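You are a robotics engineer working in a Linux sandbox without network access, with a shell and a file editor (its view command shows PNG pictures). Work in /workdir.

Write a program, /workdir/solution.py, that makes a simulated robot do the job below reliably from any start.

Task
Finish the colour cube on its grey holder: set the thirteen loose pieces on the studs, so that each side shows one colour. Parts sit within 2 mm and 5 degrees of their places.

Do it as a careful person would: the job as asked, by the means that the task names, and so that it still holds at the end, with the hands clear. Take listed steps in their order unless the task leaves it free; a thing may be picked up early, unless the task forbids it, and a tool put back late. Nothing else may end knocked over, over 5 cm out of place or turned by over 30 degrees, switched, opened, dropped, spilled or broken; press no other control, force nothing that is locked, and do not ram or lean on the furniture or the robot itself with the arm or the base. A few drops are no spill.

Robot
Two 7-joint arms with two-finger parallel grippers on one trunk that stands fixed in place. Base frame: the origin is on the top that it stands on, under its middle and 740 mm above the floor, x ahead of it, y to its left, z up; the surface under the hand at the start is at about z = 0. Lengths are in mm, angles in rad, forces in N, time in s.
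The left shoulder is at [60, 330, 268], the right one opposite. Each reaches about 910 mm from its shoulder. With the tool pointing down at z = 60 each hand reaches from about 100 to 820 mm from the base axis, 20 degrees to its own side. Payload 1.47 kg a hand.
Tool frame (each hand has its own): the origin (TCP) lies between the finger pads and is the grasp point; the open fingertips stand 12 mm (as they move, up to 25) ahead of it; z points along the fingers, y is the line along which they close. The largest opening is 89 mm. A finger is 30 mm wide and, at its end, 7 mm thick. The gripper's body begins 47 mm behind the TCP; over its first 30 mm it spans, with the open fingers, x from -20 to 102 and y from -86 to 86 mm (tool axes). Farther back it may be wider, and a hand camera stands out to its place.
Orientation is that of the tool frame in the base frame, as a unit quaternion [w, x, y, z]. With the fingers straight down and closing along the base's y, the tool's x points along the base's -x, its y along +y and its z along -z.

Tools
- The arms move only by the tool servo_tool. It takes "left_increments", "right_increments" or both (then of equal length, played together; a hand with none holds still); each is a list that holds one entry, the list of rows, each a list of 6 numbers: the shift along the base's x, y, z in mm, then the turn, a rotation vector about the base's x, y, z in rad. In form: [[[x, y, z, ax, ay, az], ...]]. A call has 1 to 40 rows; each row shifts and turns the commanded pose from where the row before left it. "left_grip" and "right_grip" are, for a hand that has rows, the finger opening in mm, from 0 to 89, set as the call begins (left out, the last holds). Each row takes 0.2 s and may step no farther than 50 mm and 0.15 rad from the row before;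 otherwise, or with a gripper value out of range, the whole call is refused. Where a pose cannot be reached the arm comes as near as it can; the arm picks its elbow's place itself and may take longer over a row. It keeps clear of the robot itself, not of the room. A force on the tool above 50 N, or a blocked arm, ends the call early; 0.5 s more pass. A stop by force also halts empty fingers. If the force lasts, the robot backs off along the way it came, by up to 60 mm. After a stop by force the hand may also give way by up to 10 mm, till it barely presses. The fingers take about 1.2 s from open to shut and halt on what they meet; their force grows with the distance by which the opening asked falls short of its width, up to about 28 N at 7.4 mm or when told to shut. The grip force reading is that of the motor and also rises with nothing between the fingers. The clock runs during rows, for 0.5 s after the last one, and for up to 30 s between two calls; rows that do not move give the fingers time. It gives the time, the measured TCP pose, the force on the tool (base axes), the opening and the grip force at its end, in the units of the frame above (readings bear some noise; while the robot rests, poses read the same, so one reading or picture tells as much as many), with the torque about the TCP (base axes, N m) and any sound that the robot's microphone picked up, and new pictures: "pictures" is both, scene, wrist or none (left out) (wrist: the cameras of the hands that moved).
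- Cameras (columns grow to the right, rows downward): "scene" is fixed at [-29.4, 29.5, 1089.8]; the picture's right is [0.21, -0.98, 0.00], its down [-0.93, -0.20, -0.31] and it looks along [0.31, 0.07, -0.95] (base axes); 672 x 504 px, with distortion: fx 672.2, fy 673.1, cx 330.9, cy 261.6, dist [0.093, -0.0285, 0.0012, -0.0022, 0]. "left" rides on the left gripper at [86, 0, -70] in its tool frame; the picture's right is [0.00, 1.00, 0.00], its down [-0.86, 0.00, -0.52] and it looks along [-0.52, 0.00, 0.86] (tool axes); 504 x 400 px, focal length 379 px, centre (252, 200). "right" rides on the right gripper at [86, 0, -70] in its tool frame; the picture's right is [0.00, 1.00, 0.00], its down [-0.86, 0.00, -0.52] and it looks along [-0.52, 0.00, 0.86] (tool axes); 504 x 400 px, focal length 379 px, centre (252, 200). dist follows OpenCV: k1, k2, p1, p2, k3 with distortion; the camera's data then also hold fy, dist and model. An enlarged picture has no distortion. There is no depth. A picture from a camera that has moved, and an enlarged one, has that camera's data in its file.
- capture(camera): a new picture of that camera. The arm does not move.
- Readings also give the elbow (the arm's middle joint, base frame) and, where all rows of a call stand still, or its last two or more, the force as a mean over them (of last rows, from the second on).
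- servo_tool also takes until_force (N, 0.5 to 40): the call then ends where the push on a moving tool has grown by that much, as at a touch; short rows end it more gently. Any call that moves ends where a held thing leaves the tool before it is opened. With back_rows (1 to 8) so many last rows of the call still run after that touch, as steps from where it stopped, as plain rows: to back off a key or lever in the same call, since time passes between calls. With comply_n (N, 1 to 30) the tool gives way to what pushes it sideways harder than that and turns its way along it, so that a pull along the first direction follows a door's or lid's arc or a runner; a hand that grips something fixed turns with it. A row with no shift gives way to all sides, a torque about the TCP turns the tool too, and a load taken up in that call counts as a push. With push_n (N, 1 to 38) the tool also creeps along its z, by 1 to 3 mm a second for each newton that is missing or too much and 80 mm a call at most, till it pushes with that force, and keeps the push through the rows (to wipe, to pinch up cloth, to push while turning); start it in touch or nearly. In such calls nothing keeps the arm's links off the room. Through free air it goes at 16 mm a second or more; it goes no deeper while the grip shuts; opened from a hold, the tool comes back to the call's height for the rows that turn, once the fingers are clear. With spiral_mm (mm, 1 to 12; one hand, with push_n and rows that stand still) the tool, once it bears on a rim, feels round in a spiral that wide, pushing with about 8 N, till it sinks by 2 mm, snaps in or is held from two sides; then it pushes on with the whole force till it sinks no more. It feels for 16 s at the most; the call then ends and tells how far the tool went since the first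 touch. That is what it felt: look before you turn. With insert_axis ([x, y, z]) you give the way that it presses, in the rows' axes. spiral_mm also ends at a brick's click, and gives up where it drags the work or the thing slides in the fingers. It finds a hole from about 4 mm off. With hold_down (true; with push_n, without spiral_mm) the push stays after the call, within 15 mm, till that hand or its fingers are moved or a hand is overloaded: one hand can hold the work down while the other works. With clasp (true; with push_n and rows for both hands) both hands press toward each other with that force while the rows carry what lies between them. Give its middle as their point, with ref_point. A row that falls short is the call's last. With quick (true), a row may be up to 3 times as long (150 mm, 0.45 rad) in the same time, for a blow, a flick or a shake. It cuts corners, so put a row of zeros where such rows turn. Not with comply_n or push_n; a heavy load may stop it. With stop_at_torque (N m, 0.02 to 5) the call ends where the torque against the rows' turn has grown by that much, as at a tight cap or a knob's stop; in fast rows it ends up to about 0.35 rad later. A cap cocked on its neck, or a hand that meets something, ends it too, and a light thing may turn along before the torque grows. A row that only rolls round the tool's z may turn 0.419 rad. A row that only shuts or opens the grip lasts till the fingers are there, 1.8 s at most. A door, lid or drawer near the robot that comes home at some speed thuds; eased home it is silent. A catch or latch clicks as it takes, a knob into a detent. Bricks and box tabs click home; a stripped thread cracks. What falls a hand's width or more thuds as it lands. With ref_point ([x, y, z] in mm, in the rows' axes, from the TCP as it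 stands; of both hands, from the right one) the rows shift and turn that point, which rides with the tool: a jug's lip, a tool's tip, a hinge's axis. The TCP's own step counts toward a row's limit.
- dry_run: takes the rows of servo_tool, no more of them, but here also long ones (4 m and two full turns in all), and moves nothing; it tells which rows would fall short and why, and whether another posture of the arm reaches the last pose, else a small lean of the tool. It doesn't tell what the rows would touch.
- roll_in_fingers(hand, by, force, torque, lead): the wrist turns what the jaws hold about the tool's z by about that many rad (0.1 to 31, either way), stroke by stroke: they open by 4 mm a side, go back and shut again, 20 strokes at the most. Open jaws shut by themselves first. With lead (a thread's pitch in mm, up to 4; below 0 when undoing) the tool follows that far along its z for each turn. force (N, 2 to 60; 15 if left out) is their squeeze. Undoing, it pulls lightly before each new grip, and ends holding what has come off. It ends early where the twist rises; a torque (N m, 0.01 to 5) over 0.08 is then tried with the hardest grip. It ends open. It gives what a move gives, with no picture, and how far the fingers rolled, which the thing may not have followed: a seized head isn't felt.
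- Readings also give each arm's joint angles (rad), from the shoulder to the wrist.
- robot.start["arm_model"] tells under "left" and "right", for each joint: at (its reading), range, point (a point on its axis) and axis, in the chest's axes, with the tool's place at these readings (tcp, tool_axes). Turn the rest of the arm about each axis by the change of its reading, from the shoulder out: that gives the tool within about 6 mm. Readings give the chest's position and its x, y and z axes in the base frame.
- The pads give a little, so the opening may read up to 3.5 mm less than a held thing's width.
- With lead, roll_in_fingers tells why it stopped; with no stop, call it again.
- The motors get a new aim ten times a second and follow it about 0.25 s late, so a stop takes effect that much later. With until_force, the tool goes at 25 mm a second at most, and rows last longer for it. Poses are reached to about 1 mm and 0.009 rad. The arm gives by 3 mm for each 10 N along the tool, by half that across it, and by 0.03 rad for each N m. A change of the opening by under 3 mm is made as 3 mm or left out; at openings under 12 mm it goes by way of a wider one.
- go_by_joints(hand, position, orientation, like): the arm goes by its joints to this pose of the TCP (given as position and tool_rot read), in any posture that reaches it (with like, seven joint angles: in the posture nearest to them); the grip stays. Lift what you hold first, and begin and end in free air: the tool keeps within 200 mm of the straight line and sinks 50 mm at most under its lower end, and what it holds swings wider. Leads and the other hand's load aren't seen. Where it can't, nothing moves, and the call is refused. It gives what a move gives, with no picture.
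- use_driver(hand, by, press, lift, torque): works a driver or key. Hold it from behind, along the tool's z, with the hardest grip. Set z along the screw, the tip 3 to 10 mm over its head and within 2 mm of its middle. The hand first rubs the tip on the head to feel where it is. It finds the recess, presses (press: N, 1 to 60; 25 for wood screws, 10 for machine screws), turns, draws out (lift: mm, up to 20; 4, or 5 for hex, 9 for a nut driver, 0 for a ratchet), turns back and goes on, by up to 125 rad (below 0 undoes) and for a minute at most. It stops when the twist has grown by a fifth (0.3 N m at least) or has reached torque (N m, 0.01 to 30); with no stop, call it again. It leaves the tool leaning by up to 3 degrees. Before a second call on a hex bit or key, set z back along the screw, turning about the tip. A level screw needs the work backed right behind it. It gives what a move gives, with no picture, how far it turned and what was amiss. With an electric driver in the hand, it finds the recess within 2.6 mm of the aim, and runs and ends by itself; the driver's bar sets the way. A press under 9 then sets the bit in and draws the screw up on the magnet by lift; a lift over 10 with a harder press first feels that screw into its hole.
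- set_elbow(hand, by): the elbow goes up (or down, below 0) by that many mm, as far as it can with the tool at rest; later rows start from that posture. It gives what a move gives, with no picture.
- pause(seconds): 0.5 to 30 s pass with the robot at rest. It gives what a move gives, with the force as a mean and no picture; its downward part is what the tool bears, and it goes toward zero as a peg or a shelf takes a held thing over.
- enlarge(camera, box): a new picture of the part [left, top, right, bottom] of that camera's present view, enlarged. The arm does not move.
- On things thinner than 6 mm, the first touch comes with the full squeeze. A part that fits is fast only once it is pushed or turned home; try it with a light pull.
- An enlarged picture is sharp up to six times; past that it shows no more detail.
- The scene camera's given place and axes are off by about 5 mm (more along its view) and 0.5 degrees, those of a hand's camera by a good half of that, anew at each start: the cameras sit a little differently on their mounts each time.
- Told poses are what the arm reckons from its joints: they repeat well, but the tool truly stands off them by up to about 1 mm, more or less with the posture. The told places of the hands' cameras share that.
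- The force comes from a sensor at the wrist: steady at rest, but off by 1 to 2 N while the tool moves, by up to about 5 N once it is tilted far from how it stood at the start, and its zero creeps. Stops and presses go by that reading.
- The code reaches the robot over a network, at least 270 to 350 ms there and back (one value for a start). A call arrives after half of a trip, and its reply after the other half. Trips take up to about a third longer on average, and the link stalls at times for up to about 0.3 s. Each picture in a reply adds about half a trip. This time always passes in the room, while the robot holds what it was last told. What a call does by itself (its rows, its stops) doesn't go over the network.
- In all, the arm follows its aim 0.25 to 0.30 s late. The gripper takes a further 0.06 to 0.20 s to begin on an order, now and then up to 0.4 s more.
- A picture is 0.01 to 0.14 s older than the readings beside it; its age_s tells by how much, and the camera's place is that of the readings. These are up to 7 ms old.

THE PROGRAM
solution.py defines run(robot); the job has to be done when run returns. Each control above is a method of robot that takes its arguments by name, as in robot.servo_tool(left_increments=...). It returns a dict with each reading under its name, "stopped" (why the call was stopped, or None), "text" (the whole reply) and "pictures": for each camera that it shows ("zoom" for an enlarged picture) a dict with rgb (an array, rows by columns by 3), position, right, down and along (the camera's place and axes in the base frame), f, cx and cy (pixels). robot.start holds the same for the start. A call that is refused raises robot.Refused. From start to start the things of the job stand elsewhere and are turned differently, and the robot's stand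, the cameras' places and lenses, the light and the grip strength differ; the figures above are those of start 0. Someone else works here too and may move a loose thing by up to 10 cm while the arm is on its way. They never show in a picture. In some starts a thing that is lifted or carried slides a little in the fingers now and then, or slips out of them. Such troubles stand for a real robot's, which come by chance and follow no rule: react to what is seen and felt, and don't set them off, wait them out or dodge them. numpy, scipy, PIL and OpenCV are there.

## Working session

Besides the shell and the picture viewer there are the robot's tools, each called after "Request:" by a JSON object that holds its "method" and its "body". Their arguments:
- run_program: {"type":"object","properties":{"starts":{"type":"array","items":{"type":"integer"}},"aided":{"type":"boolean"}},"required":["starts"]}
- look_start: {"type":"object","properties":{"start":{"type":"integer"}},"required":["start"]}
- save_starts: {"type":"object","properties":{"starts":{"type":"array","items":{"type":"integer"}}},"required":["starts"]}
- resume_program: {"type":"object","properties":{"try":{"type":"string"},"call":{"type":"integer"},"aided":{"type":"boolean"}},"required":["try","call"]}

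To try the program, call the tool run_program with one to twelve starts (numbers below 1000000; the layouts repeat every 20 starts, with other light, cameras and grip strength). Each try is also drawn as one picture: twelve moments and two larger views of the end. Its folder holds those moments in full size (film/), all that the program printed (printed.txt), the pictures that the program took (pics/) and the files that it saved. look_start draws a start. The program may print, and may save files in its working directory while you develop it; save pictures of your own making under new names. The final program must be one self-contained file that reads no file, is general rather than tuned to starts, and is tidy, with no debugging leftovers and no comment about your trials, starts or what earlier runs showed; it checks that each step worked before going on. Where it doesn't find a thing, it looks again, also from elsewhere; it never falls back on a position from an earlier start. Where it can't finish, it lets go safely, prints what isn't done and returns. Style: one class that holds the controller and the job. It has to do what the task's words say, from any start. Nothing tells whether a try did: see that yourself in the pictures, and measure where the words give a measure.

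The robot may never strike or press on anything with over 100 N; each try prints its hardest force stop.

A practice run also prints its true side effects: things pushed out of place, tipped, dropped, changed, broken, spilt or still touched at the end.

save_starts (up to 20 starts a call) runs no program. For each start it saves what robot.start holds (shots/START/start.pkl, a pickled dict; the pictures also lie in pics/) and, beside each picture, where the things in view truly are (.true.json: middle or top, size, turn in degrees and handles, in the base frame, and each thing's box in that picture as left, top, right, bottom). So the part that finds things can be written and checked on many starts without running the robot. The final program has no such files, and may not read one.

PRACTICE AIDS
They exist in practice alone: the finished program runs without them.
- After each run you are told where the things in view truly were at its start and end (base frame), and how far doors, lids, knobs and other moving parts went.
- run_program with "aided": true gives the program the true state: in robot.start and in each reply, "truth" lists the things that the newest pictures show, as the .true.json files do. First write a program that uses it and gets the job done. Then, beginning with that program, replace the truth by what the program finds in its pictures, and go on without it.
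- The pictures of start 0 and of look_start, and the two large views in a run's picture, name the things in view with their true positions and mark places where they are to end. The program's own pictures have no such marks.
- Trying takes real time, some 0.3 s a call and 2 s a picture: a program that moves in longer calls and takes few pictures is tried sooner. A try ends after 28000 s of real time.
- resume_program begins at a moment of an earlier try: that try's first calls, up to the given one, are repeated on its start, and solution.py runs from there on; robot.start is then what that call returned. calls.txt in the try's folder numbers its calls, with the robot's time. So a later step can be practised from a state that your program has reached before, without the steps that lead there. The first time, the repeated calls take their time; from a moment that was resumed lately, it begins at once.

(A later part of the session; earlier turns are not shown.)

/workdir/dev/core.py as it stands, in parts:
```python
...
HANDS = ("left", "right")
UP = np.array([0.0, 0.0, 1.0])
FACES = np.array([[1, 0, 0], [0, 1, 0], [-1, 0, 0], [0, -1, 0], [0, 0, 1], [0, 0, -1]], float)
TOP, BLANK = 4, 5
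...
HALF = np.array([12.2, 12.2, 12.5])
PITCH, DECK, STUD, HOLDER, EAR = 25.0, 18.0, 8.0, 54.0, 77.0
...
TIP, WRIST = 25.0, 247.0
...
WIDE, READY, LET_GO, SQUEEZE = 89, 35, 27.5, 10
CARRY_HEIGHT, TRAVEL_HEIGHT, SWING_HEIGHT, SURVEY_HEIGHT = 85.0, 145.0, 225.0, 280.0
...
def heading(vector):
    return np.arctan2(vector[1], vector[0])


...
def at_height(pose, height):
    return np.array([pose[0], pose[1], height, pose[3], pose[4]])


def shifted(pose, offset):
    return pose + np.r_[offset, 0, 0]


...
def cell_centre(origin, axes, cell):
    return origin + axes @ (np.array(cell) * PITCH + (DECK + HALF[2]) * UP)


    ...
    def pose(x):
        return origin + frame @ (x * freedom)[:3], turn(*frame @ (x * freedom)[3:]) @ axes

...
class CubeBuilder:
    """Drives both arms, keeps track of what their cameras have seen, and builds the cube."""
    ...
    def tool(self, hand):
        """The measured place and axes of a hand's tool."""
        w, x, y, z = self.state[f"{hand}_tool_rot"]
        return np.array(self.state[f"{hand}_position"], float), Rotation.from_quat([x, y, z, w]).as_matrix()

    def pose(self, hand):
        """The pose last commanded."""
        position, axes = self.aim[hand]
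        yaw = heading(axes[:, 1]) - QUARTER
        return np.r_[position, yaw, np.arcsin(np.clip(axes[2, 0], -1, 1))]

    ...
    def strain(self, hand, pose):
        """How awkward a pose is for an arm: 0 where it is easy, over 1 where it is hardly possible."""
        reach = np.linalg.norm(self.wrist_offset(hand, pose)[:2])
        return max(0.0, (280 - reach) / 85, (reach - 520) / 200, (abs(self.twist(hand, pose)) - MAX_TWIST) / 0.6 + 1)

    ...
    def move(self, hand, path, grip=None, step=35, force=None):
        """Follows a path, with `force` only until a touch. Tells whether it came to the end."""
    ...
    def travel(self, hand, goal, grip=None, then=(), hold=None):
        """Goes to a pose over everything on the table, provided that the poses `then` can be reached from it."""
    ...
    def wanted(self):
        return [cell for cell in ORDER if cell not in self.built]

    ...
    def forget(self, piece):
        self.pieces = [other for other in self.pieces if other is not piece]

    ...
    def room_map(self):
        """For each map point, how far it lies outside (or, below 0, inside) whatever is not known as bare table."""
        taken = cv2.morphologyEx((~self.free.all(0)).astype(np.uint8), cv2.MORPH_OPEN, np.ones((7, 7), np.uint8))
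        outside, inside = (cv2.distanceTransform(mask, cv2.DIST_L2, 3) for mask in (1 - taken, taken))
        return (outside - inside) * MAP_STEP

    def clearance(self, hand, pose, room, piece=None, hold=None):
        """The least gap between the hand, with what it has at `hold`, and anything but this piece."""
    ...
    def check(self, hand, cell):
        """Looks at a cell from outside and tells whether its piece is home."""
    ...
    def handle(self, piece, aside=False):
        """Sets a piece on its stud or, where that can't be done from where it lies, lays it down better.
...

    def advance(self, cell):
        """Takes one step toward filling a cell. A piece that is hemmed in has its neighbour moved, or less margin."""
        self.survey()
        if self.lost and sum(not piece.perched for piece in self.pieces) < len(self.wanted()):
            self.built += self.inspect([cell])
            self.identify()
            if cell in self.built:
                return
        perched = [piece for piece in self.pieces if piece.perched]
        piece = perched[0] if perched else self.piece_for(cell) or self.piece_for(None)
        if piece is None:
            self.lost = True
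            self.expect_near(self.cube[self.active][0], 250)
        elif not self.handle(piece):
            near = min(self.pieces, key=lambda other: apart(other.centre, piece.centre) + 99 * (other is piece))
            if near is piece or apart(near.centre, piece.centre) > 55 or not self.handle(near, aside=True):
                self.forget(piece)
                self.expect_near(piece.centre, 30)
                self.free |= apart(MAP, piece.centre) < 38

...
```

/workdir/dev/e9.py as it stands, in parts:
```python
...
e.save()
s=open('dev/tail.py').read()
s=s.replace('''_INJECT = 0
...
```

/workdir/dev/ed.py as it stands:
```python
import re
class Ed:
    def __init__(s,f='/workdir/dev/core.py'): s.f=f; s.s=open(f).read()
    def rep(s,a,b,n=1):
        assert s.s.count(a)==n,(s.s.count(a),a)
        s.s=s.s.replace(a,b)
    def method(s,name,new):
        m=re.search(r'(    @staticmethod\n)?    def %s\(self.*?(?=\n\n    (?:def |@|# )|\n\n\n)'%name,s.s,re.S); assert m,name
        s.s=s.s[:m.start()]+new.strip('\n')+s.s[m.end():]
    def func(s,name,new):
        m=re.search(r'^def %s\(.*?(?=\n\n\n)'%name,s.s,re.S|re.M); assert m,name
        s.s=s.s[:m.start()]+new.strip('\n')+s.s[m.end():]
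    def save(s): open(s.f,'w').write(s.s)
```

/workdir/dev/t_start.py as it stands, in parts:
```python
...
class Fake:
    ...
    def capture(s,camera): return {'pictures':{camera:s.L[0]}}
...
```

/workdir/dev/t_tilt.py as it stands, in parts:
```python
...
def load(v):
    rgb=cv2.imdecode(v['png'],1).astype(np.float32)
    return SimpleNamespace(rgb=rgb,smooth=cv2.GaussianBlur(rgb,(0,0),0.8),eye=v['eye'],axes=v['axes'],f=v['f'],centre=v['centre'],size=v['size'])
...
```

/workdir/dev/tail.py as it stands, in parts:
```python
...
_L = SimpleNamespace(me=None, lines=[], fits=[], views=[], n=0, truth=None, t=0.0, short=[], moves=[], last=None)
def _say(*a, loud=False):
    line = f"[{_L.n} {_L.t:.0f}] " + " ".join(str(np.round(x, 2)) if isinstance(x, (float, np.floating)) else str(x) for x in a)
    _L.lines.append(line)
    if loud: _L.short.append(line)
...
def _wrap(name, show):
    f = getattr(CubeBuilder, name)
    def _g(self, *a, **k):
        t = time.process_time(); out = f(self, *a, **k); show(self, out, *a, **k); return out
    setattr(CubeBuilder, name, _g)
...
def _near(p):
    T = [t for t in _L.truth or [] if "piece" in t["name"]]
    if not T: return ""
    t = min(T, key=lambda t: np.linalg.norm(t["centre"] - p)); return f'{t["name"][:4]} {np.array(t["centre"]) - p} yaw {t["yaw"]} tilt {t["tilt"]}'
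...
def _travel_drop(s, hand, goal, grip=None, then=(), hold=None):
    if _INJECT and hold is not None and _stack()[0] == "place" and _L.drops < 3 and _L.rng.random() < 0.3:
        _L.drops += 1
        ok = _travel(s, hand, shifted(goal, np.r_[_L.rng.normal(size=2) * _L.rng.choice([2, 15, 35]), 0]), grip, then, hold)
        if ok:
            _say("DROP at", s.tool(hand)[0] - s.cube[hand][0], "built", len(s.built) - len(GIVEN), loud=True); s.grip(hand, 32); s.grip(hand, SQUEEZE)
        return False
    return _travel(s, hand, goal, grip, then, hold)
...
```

```bash
cd /workdir && sed -n 362,428p runs/023_start336/trace.txt | cut -c1-220; cat dev/fits.py | head -40
```

```text
[327 574]    move/swing/park right [392.8, 43.3, 224.8] o 88.7 F [-0.6, -0.1, -0.7]  
[328 575]    swing/park/use right [359.8, -330.7, 359.7] o 88.7 F [-0.6, 0.3, -0.5]  
[330 582]    move/travel/pick left [481.0, 108.7, 88.1] o 35.3 F [0.3, 0.1, -0.2]  
[331 582]   examine [480.2 108.6  12.4] [478.6 108.7  12.8] ,TT,B,,UUU, 1.0 corn [ 0.4  0.3 -0.8] yaw 105.0 tilt 0
[332 583]    move/pick/handle left [478.4, 108.9, 66.3] o 35.3 F [-0.1, -0.3, -0.3]  
[333 585]    move/pick/handle left [478.6, 109.0, 42.9] o 35.3 F [0.3, -0.2, -0.4]  
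[334 588]    grip/pick/handle left [478.8, 108.7, 43.4] o 24.5 F [0.0, -0.3, -0.1]  
[334 588] pick ((1, -1, 2), 'left', 3, None) [480.2 108.6  42.4] True [ 0.  0. 30.] 0
[336 595]    move/travel/place left [366.8, -36.7, 148.8] o 24.5 F [-0.1, 0.0, -0.7]  
[337 595]    fit look_in_hand q 1.0 [367.4 -36.9 118.1] d [ 0.3 -0.5 -0.3] [-0.  -0.3 -0.5]
[337 595] inhand (1, -1, 2) 3 (array([ 0.3, -0.5,  0.7]), -0.3) 1.0 corn [  0.2   0.7 -30.8] yaw -89.0 tilt 0
[338 596]    move/go/lower left [366.2, -36.5, 141.5] o 24.5 F [0.2, -0.1, -0.6]  
[339 598]    move/go/lower left [366.6, -36.3, 122.6] o 24.5 F [-0.2, -0.4, -0.5]  
[340 600]    move/go/lower left [364.7, -34.5, 122.8] o 24.5 F [-0.1, -0.2, -0.6]  
[341 600]    fit look_in_hand q 1.0 [365.4 -34.7  92.1] d [-0.  0.  0.] [ 0.  -0.  -0.4]
[341 600] inhand (1, -1, 2) 3 (array([-0.,  0.,  0.]), -0.3) 1.0 corn [  0.3   0.5 -30.8] yaw -89.0 tilt 0
[342 601]    move/lower/place left [363.8, -34.6, 122.9] o 24.5 F [0.2, -0.2, -0.4]  
[343 604]    move/lower/place left [364.0, -34.6, 117.9] o 24.5 F [0.3, -0.2, -0.3] stopped in row 8 (left hand): the force on the tool changed by as much as was asked; the c 
[344 606]    grip/place/handle left [364.0, -34.6, 117.9] o 27.3 F [0.1, -0.3, -0.4]  
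[345 607]    move/place/handle left [363.8, -34.1, 133.3] o 27.3 F [0.0, 0.0, -0.5]  
[345 607] place (1, -1, 2) True
[346 609]    move/check/handle left [363.7, -34.2, 145.5] o 88.7 F [-0.1, 0.0, -0.6]  
[348 612]    move/travel/check left [392.2, -62.6, 145.2] o 88.7 F [0.0, 0.1, -0.6]  
[349 612]    fit locate_cube q 0.89 [338.4 -10.    0.2] d [-0.3 -0.1  0.2] [0.2 0.1 0.3]
[349 612]    fit seated q 0.18 [363.8 -34.1  81.3] d [-0.   1.   0.8] [ 1.2 -0.7 -7.2]
[349 612] check (1, -1, 2) False corn [ 0.1 -6.2  3.6] yaw -90.0 tilt 24
[350 613]    move/lose/handle left [392.2, -62.4, 145.3] o 88.7 F [0.1, 0.0, -0.7]  
[350 613] lose [392.2 -62.4 145.3] None
[351 615]    move/swing/survey left [391.8, -62.5, 225.3] o 88.7 F [0.0, 0.3, -0.6]  
[352 617]    swing/survey/advance left [418.3, -9.6, 281.0] o 88.7 F [0.3, -0.1, -0.4]  
[353 617]    wall 600.0
[353 617] observed 2 known 2 of 3 chance 2.24
[354 621]    swing/park/use left [359.8, 328.6, 359.7] o 88.7 F [0.0, -0.3, -0.5]  
[355 623]    swing/survey/advance right [419.1, -249.1, 280.0] o 88.7 F [0.1, 0.4, -0.3]  
[356 623]    wall 600.0
[357 623]   examine [  85.7 -370.9   12.5] NONE q 0.33 stud [228.3 335.9  46.5] yaw -90.0 tilt 0
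[358 623]   examine [ 296.9 -635.    12.5] NONE q 0.68 corn [ 67.1 594.   71.5] yaw -90.0 tilt 24
[358 623] observed 2 known 2 of 3 chance 1.57
[359 630]    swing/park/use right [359.7, -330.1, 360.6] o 88.7 F [-0.5, -0.3, -0.4]  
[360 633]    swing/survey/advance left [418.7, 230.2, 280.7] o 88.7 F [0.0, 0.2, -0.5]  
[361 633]    wall 600.0
[362 633]   examine [ 92.4 367.   12.5] NONE q 0.31 corn [ 88.6 -23.   -0.5] yaw 5.0 tilt 0
[362 633] observed 2 known 2 of 3 chance 1.04
[363 640]    swing/survey/advance left [418.9, 150.6, 280.4] o 88.7 F [-0.1, -0.1, -0.6]  
[364 640]    wall 600.0
[365 640]   perched [364.8 -43.4  83.2] tilt 23.81 q 0.84 corn [-0.8  2.4  0.8] yaw -90.0 tilt 24
[365 640]   examine [ 351.  -122.4   12.5] NONE q 0.24 stud [13.  87.4 46.5] yaw -90.0 tilt 0
[365 640] observed 3 known 2 of 3 chance 0.87
[367 648]    move/travel/inspect left [418.5, -9.7, 165.6] o 88.7 F [-0.3, -0.1, -0.6]  
[368 648]    fit locate_cube q 0.82 [338.7 -10.4   0.4] d [-0.  -0.5  0.4] [-0.1 -0.   0.2]
[368 648]    fit seated q 0.09 [363.9 -34.9  81. ] d [-0.   0.2  0.1] [-0.2 -0.1 -1.4]
[368 648]   perched [363.9 -41.3  84.3] tilt 24.26 q 0.8 corn [ 0.1  0.3 -0.3] yaw -90.0 tilt 24
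[368 648]   perched [364.  -41.3  84.7] tilt 24.23 q 0.84 corn [-0.   0.3 -0.7] yaw -90.0 tilt 24
[370 654]    move/travel/inspect left [338.1, 70.3, 163.8] o 88.7 F [0.0, 0.0, -0.2]  
[371 654]    fit locate_cube q 0.88 [338.7 -10.5   0. ] d [-0.1 -0.7  0.1] [-0.2 -0.1  0.2]
[373 664]    move/travel/inspect left [258.6, -9.3, 164.0] o 88.7 F [-0.3, -0.2, -1.0]  
[374 664]    fit locate_cube q 0.82 [338.9  -9.8  -0. ] d [0.2 0.1 0. ] [ 0.1 -0.1  0.2]
[374 664]   perched [366.5 -41.4  83.2] tilt 23.9 q 0.72 corn [-2.5  0.4  0.8] yaw -90.0 tilt 24
[376 668]    move/travel/inspect left [339.2, -88.3, 163.9] o 88.7 F [0.2, -0.2, -0.9]  
[377 668]    fit locate_cube q 0.78 [338.5  -9.5  -0.1] d [-0.2  0.3 -0.1] [0.2 0.1 0.3]
[377 668]    fit seated q 0.32 [365.3 -35.6  80.3] d [ 1.4 -1.1  0.1] [ 0.1 -0.3 -0.2]
[377 668]   perched [365.4 -39.4  82.7] tilt 24.24 q 0.83 corn [-1.4 -1.6  1.3] yaw -90.0 tilt 24
[377 668]   perched [365.6 -37.8  81. ] tilt 23.89 q 0.76 corn [-1.6 -3.2  3. ] yaw -90.0 tilt 24
[377 668] inspect 0 of 1
[378 674]    move/swing/survey left [339.9, -87.9, 224.4] o 88.7 F [-0.3, -0.2, -0.7]  
[379 675]    swing/survey/advance left [338.5, -89.2, 279.8] o 88.7 F [0.0, -0.5, -0.7]  
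[380 675]    wall 600.0
import pickle,sys,cv2,numpy as np,glob
# usage: fits.py 'runs/glob' who cols [filter expr on (n,q)]
who=sys.argv[2].split(','); cols=int(sys.argv[3]); w=1500//cols; cond=sys.argv[4] if len(sys.argv)>4 else 'True'; ims=[]
for d in sorted(glob.glob(sys.argv[1])):
    V,F=pickle.load(open(d+'/views.pkl','rb'))
    for name,n,q,i,P in F:
        if name in who and eval(cond):
            im=cv2.imdecode(V[i]['png'],1)[...,::-1].astype(np.float32); im=np.clip(255*(im/np.percentile(im,99.5))**.7,0,255).astype(np.uint8); k=w/im.shape[1]
            im=cv2.resize(im,(w,int(im.shape[0]*k)),interpolation=cv2.INTER_AREA)
            for p in P: cv2.circle(im,tuple(np.round(((p+.5)*k-.5)*16).astype(int).tolist()),14,(0,255,0),-1,cv2.LINE_AA,4)
            cv2.putText(im,f"{d.split('start')[1]}:{n} q{q:.2f}",(3,14),0,.45,(0,255,255),1); ims.append(im)
print(len(ims)); ims=ims[:cols*cols]; h=ims[0].shape[0]; ims=[cv2.resize(i,(w,h)) for i in ims]
while len(ims)%cols: ims.append(0*ims[0])
cv2.imwrite('view/a.png',np.vstack([np.hstack(ims[k:k+cols]) for k in range(0,len(ims),cols)]))
```

```bash
cd /workdir && grep -nE "^ *(33[6-9]|34[0-9]|350)[ :.]" runs/023_start336/calls.txt | cut -c1-250; head -3 runs/023_start336/calls.txt | cut -c1-200; python3 dev/fits.py 'runs/023_start336' look_in_hand,seated,note_perched 3 '337<=n<=377'
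```

```text
336:336 594.7 s servo_tool
337:337 595.0 s enlarge
338:338 596.2 s servo_tool
339:339 598.5 s servo_tool
340:340 599.9 s servo_tool
341:341 600.2 s enlarge
342:342 601.4 s servo_tool
343:343 603.7 s servo_tool
344:344 605.5 s servo_tool
345:345 607.2 s servo_tool
346:346 608.7 s servo_tool
347:347 609.0 s dry_run
348:348 611.5 s servo_tool
349:349 611.8 s enlarge
350:350 613.2 s servo_tool
1 3.1 s servo_tool
2 3.4 s capture
3 6.3 s go_by_joints
19
```

View /workdir/view/a.png

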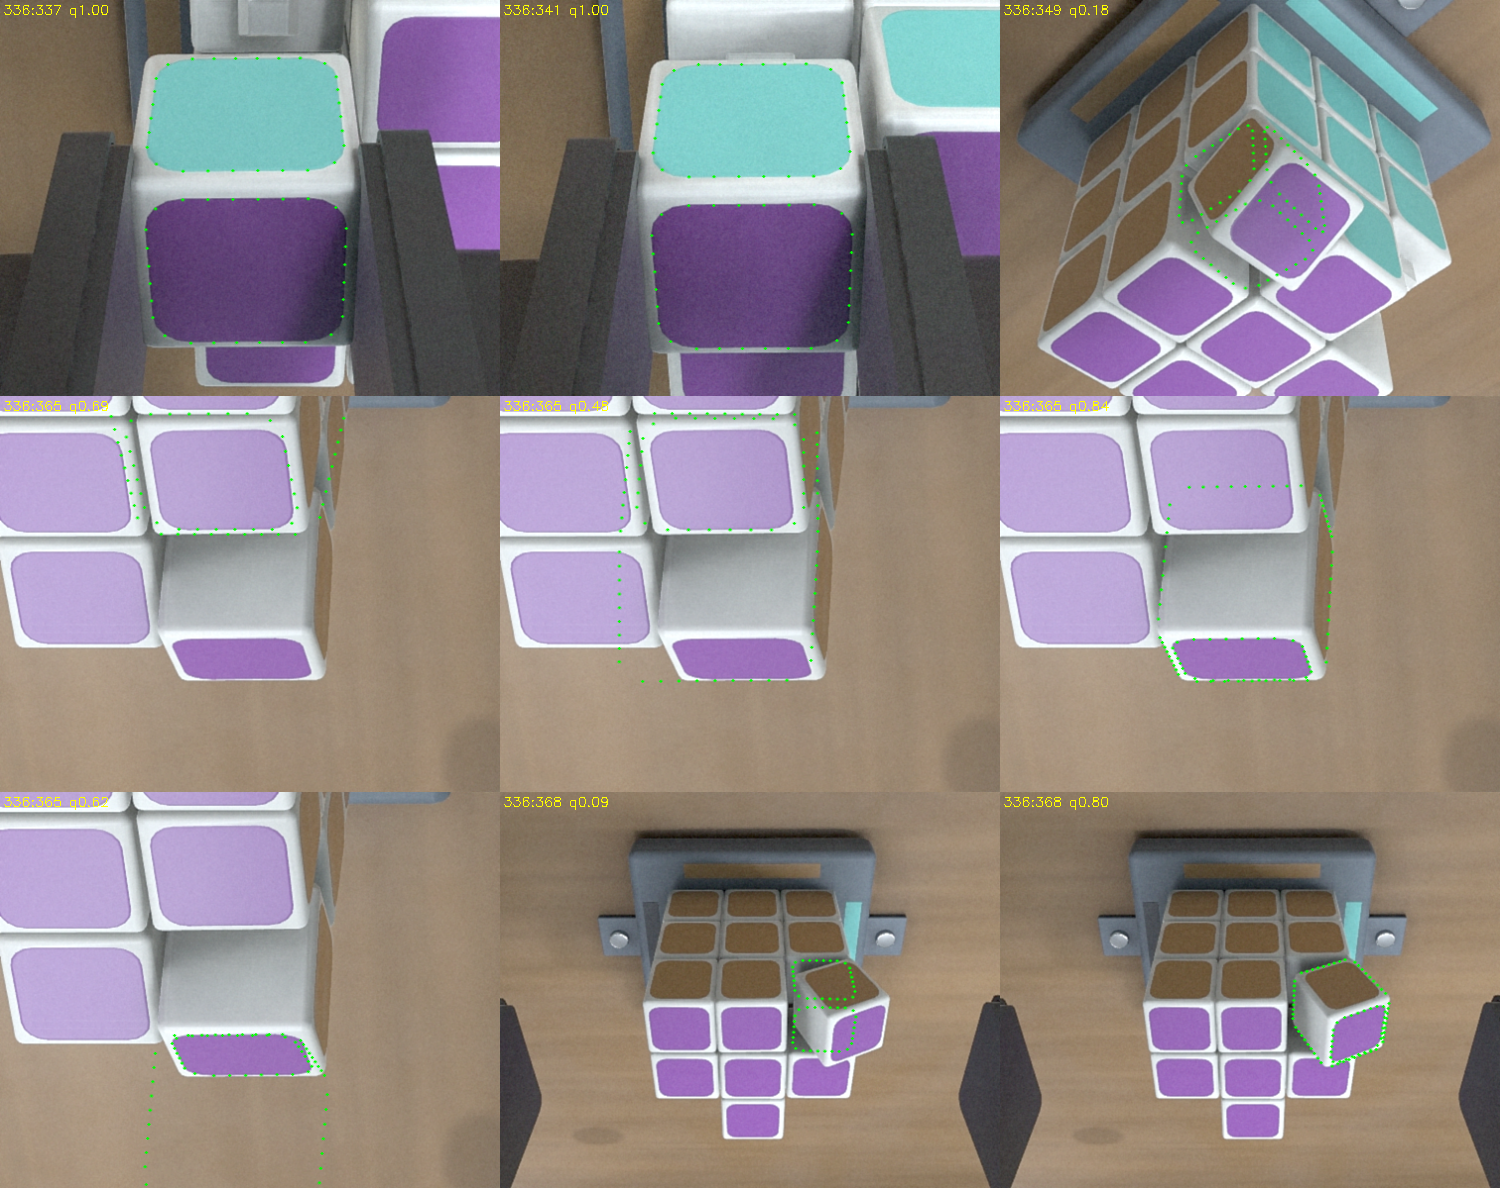

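```bash
cd /workdir && cat > solution.py <<'EOF'
import numpy as np
def run(robot):
    def show(tag):
        r=robot.capture(camera="left")
        T=[t for t in r["truth"] if "corner" in t["name"]]
        t=min(T,key=lambda t:np.linalg.norm(np.array(t["centre"])-[364,-35,85]))
        print(tag,r["left_position"],r["left_opening"],r["left_force"],{k:t[k] for k in t if k not in("box",)})
    show("touch")
    robot.servo_tool(left_increments=[[[0]*6]*4],left_grip=27.5)
    show("open")
    robot.servo_tool(left_increments=[[[0,0,4,0,0,0]]*4])
    show("up")
EOF
```

```text
(no output)
```

Request:
{"method": "resume_program", "body": {"try": "023_start336", "call": 343, "aided": true}}

```text
start 336: the program crashed; ended at 604 s after 1 calls; force stops 0; side effects: cc is still touched; cc is still touched; picture: runs/024_start336/film.png
truly, at the start (base frame, mm): studded piece middle [268.0, 138.0, 17.0], turned 115.0 degrees; studded piece middle [214.0, 141.0, 17.0], turned 134.0 degrees; studded piece middle [393.0, -330.0, 17.0], turned -46.0 degrees; studded piece middle [405.0, 190.0, 17.0], turned 110.0 degrees; plain piece middle [355.0, -210.0, 12.0], turned -1.0 degrees; edge piece middle [369.0, 86.0, 12.0], turned -118.0 degrees; edge piece middle [165.0, -284.0, 12.0], turned -148.0 degrees; edge piece middle [424.0, -242.0, 12.0], turned -58.0 degrees; edge piece middle [269.0, -121.0, 12.0], turned -91.0 degrees; corner piece middle [230.0, 53.0, 12.0], turned -173.0 degrees; corner piece middle [479.0, 109.0, 12.0], turned 105.0 degrees; corner piece middle [463.0, -53.0, 12.0], turned -20.0 degrees; cube leaflet middle [625.0, 22.0, 133.0], turned -92.0 degrees; tennis ball middle [557.0, 316.0, 33.0], turned 98.0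 degrees
truly, at the end (base frame, mm): studded piece middle [364.0, -35.0, 59.0], turned -90.0 degrees; studded piece middle [314.0, -35.0, 59.0], turned -90.0 degrees; studded piece middle [314.0, 15.0, 59.0], turned -90.0 degrees; plain piece middle [339.0, -10.0, 80.0], turned 180.0 degrees; edge piece middle [364.0, -10.0, 80.0], turned -89.0 degrees; edge piece middle [314.0, -10.0, 80.0], turned -90.0 degrees; edge piece middle [339.0, 15.0, 80.0], turned -90.0 degrees; edge piece middle [339.0, -35.0, 80.0], turned -90.0 degrees; corner piece middle [364.0, 15.0, 80.0], turned -90.0 degrees; corner piece middle [364.0, -34.0, 87.0], turned -89.0 degrees; corner piece middle [463.0, -53.0, 12.0], turned -20.0 degrees; corner piece middle [181.0, 344.0, 12.0], turned 5.0 degrees; cube leaflet middle [625.0, 22.0, 133.0], turned -92.0 degrees; fan motor middle [419.0, -590.0, 11.0], turned -90.0 degrees; fan shell middle [297.0, -610.0, 11.0], turned -87.0 degrees
Traceback (most recent call last):
  File "solution.py", line 8, in run
    show("touch")
    ~~~~^^^^^^^^^
  File "solution.py", line 7, in show
    print(tag,r["left_position"],r["left_opening"],r["left_force"],{k:t[k] for k in t if k not in("box",)})
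              ~^^^^^^^^^^^^^^^^^
KeyError: 'left_position'
```

```bash
cd /workdir && sed -i 's/r\["left_position"\],r\["left_opening"\],r\["left_force"\],//' solution.py
```

```text
(no output)
```

Request:
{"method": "resume_program", "body": {"try": "023_start336", "call": 343, "aided": true}}

```text
start 336: the program ran to its end; ended at 609 s after 5 calls; force stops 0; side effects: none; picture: runs/025_start336/film.png
truly, at the start (base frame, mm): studded piece middle [268.0, 138.0, 17.0], turned 115.0 degrees; studded piece middle [214.0, 141.0, 17.0], turned 134.0 degrees; studded piece middle [393.0, -330.0, 17.0], turned -46.0 degrees; studded piece middle [405.0, 190.0, 17.0], turned 110.0 degrees; plain piece middle [355.0, -210.0, 12.0], turned -1.0 degrees; edge piece middle [369.0, 86.0, 12.0], turned -118.0 degrees; edge piece middle [165.0, -284.0, 12.0], turned -148.0 degrees; edge piece middle [424.0, -242.0, 12.0], turned -58.0 degrees; edge piece middle [269.0, -121.0, 12.0], turned -91.0 degrees; corner piece middle [230.0, 53.0, 12.0], turned -173.0 degrees; corner piece middle [479.0, 109.0, 12.0], turned 105.0 degrees; corner piece middle [463.0, -53.0, 12.0], turned -20.0 degrees; cube leaflet middle [625.0, 22.0, 133.0], turned -92.0 degrees; tennis ball middle [557.0, 316.0, 33.0], turned 98.0 degrees
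truly, at the end (base frame, mm): studded piece middle [364.0, -35.0, 59.0], turned -90.0 degrees; studded piece middle [314.0, -35.0, 59.0], turned -90.0 degrees; studded piece middle [314.0, 15.0, 59.0], turned -90.0 degrees; plain piece middle [339.0, -10.0, 80.0], turned 180.0 degrees; edge piece middle [364.0, -10.0, 80.0], turned -89.0 degrees; edge piece middle [314.0, -10.0, 80.0], turned -90.0 degrees; edge piece middle [339.0, 15.0, 80.0], turned -90.0 degrees; edge piece middle [339.0, -35.0, 80.0], turned -90.0 degrees; corner piece middle [364.0, 15.0, 80.0], turned -90.0 degrees; corner piece middle [364.0, -35.0, 80.0], turned -90.0 degrees; corner piece middle [463.0, -53.0, 12.0], turned -20.0 degrees; corner piece middle [181.0, 344.0, 12.0], turned 5.0 degrees; cube leaflet middle [625.0, 22.0, 133.0], turned -92.0 degrees; fan motor middle [419.0, -590.0, 11.0], turned -90.0 degrees; fan shell middle [297.0, -610.0, 11.0], turned -87.0 degrees
touch {'name': 'corner piece', 'centre': [364.0, -34.0, 87.0], 'size': [24.0, 24.0, 25.0], 'yaw': -89.0, 'tilt': 0, 'foot_top_z': [75.0, 100.0]}
open {'name': 'corner piece', 'centre': [364.0, -35.0, 80.0], 'size': [24.0, 24.0, 25.0], 'yaw': -90.0, 'tilt': 0, 'foot_top_z': [68.0, 93.0]}
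up {'name': 'corner piece', 'centre': [364.0, -35.0, 80.0], 'size': [24.0, 24.0, 25.0], 'yaw': -90.0, 'tilt': 0, 'foot_top_z': [68.0, 93.0]}
```

```bash
cd /workdir && cat > solution.py <<'EOF'
import numpy as np
def run(robot):
    def show(tag):
        r=robot.capture(camera="left")
        T=[t for t in r["truth"] if "corner" in t["name"]]
        t=min(T,key=lambda t:np.linalg.norm(np.array(t["centre"])-[364,-35,85]))
        print(tag,{k:t[k] for k in t if k not in("box",)})
    show("open")
    robot.servo_tool(left_increments=[[[0,0,4,0,0,0]]*4])
    show("up")
EOF
ls runs/023_start336/pics | sed -n 1,3p; python3 - <<'EOF'
import pickle
M,_,_=pickle.load(open('/workdir/runs/023_start336/moves.pkl','rb'))
for m in M:
    if 342<=m['n']<=346: print(m['n'],{k:(v if 'incr' not in k else (len(v[0]),[round(x,3) for x in v[0][0]])) for k,v in m['k'].items()})
EOF
```

```text
000_left.json
000_left.png
000_right.json
342 {'left_increments': (1, [-0.73, -0.022, 0.0, 0.0, 0.0, 0.0])}
343 {'left_increments': (13, [0.0, 0.0, -0.923, 0.0, 0.0, 0.0]), 'until_force': 3}
344 {'left_increments': (4, [0, 0, 0, 0, 0, 0]), 'left_grip': 27.5}
345 {'left_increments': (4, [0.0, 0.0, 3.75, -0.0, 0.001, -0.0])}
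346 {'left_increments': (1, [0.0, 0.0, 12.1, 0.0, 0.0, -0.0]), 'left_grip': 89}
```

Request:
{"method": "resume_program", "body": {"try": "023_start336", "call": 344, "aided": true}}

```text
start 336: the program ran to its end; ended at 608 s after 3 calls; force stops 0; side effects: none; picture: runs/026_start336/film.png
truly, at the start (base frame, mm): studded piece middle [268.0, 138.0, 17.0], turned 115.0 degrees; studded piece middle [214.0, 141.0, 17.0], turned 134.0 degrees; studded piece middle [393.0, -330.0, 17.0], turned -46.0 degrees; studded piece middle [405.0, 190.0, 17.0], turned 110.0 degrees; plain piece middle [355.0, -210.0, 12.0], turned -1.0 degrees; edge piece middle [369.0, 86.0, 12.0], turned -118.0 degrees; edge piece middle [165.0, -284.0, 12.0], turned -148.0 degrees; edge piece middle [424.0, -242.0, 12.0], turned -58.0 degrees; edge piece middle [269.0, -121.0, 12.0], turned -91.0 degrees; corner piece middle [230.0, 53.0, 12.0], turned -173.0 degrees; corner piece middle [479.0, 109.0, 12.0], turned 105.0 degrees; corner piece middle [463.0, -53.0, 12.0], turned -20.0 degrees; cube leaflet middle [625.0, 22.0, 133.0], turned -92.0 degrees; tennis ball middle [557.0, 316.0, 33.0], turned 98.0 degrees
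truly, at the end (base frame, mm): studded piece middle [364.0, -35.0, 59.0], turned -90.0 degrees; studded piece middle [314.0, -35.0, 59.0], turned -90.0 degrees; studded piece middle [314.0, 15.0, 59.0], turned -90.0 degrees; plain piece middle [339.0, -10.0, 80.0], turned 180.0 degrees; edge piece middle [364.0, -10.0, 80.0], turned -89.0 degrees; edge piece middle [314.0, -10.0, 80.0], turned -90.0 degrees; edge piece middle [339.0, 15.0, 80.0], turned -90.0 degrees; edge piece middle [339.0, -35.0, 80.0], turned -90.0 degrees; corner piece middle [364.0, 15.0, 80.0], turned -90.0 degrees; corner piece middle [364.0, -41.0, 84.0], turned -90.0 degrees; corner piece middle [463.0, -53.0, 12.0], turned -20.0 degrees; corner piece middle [181.0, 344.0, 12.0], turned 5.0 degrees; cube leaflet middle [625.0, 22.0, 133.0], turned -92.0 degrees; fan motor middle [419.0, -590.0, 11.0], turned -90.0 degrees; fan shell middle [297.0, -610.0, 11.0], turned -87.0 degrees
open {'name': 'corner piece', 'centre': [364.0, -41.0, 84.0], 'size': [24.0, 24.0, 25.0], 'yaw': -90.0, 'tilt': 24, 'foot_top_z': [68.0, 100.0]}
up {'name': 'corner piece', 'centre': [364.0, -41.0, 84.0], 'size': [24.0, 24.0, 25.0], 'yaw': -90.0, 'tilt': 24, 'foot_top_z': [68.0, 100.0]}
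```

```bash
cd /workdir && cp dev/core.py dev/core_v8.py && python3 - <<'EOF'
import sys
sys.path.insert(0,'dev')
from ed import Ed
e=Ed()
e.rep('''    def advance(self, cell):
''','''    def nudge(self, piece):
        """Pushes a piece that leans out of a cell back over its stud. Tells whether there was room for that."""
        room = self.room_map()
        for hand, yaw in itertools.product(sorted(HANDS, key=lambda hand: hand != self.active), (np.pi, 0)):
            origin, axes = self.cube[hand]
            cell = min(self.wanted(), key=lambda cell: np.linalg.norm(cell_centre(origin, axes, cell) - piece.centre))
            seat = cell_centre(origin, axes, cell)
            out = axes @ FACES[np.argmax(FACES[:TOP] @ axes.T @ (piece.centre - seat))]
            end = np.r_[seat + (HALF[0] + 18) * out + TIP * UP, heading(out) + yaw, 0]
            start = shifted(end, 22 * out)
            gap = min(self.clearance(hand, start, room), self.clearance(hand, end, room, piece))
            if np.linalg.norm(piece.centre - seat) > 14 or gap < 1 or self.strain(hand, start) > 1:
                continue
            if self.travel(hand, start, SQUEEZE, then=[end]):
                self.move(hand, [end], step=1.5, force=3)
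                self.move(hand, [start, at_height(start, TRAVEL_HEIGHT)])
                self.forget(piece)
                if self.check(hand, cell):
                    self.built.append(cell)
                return True
        return False

    def advance(self, cell):
''')
e.rep('''        elif not self.handle(piece):
''','''        elif not (self.handle(piece) or self.nudge(piece)):
''')
e.save()
s=open('dev/tail.py').read()
s=s.replace('''    if _INJECT and hold is not None''','''    if _INJECT == 1 and hold is not None''')
s=s.replace('''def run(robot):
    _L.drops''','''_wrap("nudge", lambda s, o, piece: _say("nudge", piece.centre, o, _near(piece.centre), loud=True))
_lower = CubeBuilder.lower
def _lower_askew(s, cell, way, hold, tilt):
    ok = _lower(s, cell, way, hold, tilt)
    if ok and _INJECT == 2 and _L.drops < 4 and _L.rng.random() < (0.5 if cell[0] and cell[1] else 0.12):
        _L.drops += 1
        hand = way.hand; origin, axes = s.cube[hand]; position, tool = s.tool(hand)
        short = (position + tool @ hold - cell_centre(origin, axes, cell))[2]
        d = np.array([cell[0] or _L.rng.choice([-1, 1]), cell[1] or _L.rng.choice([-1, 1]), 0]) * np.array([[1, 0, 0], [0, 1, 0], [1, 0, 0], [0, 1, 0], [1, 1, 0]])[_L.rng.integers(5)] * _L.rng.uniform(1.5, 3)
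        up = shifted(s.pose(hand), (STUD + 1.5 - short) * UP)
        s.move(hand, [up, shifted(up, axes @ d)], step=1.5)
        _say("ASKEW", cell, way.face, d, loud=True)
    return ok
CubeBuilder.lower = _lower_askew
def run(robot):
    _L.drops''')
open('dev/tail.py','w').write(s)
EOF
cat > dev/mk.sh <<'EOF'
#!/bin/sh
cd /workdir
if [ "$1" = final ]; then cp dev/core.py solution.py; else cat dev/core.py dev/tail.py > solution.py; fi
if [ "$1" = inject ]; then sed -i 's/^_INJECT = 0/_INJECT = 1/' solution.py; fi
if [ "$1" = askew ]; then sed -i 's/^_INJECT = 0/_INJECT = 2/' solution.py; fi
python3 -c "import ast,sys; ast.parse(open('solution.py').read())" && wc -l solution.py
EOF
awk 'length>120' dev/core.py; sh dev/mk.sh askew
```

```text
1521 solution.py
```

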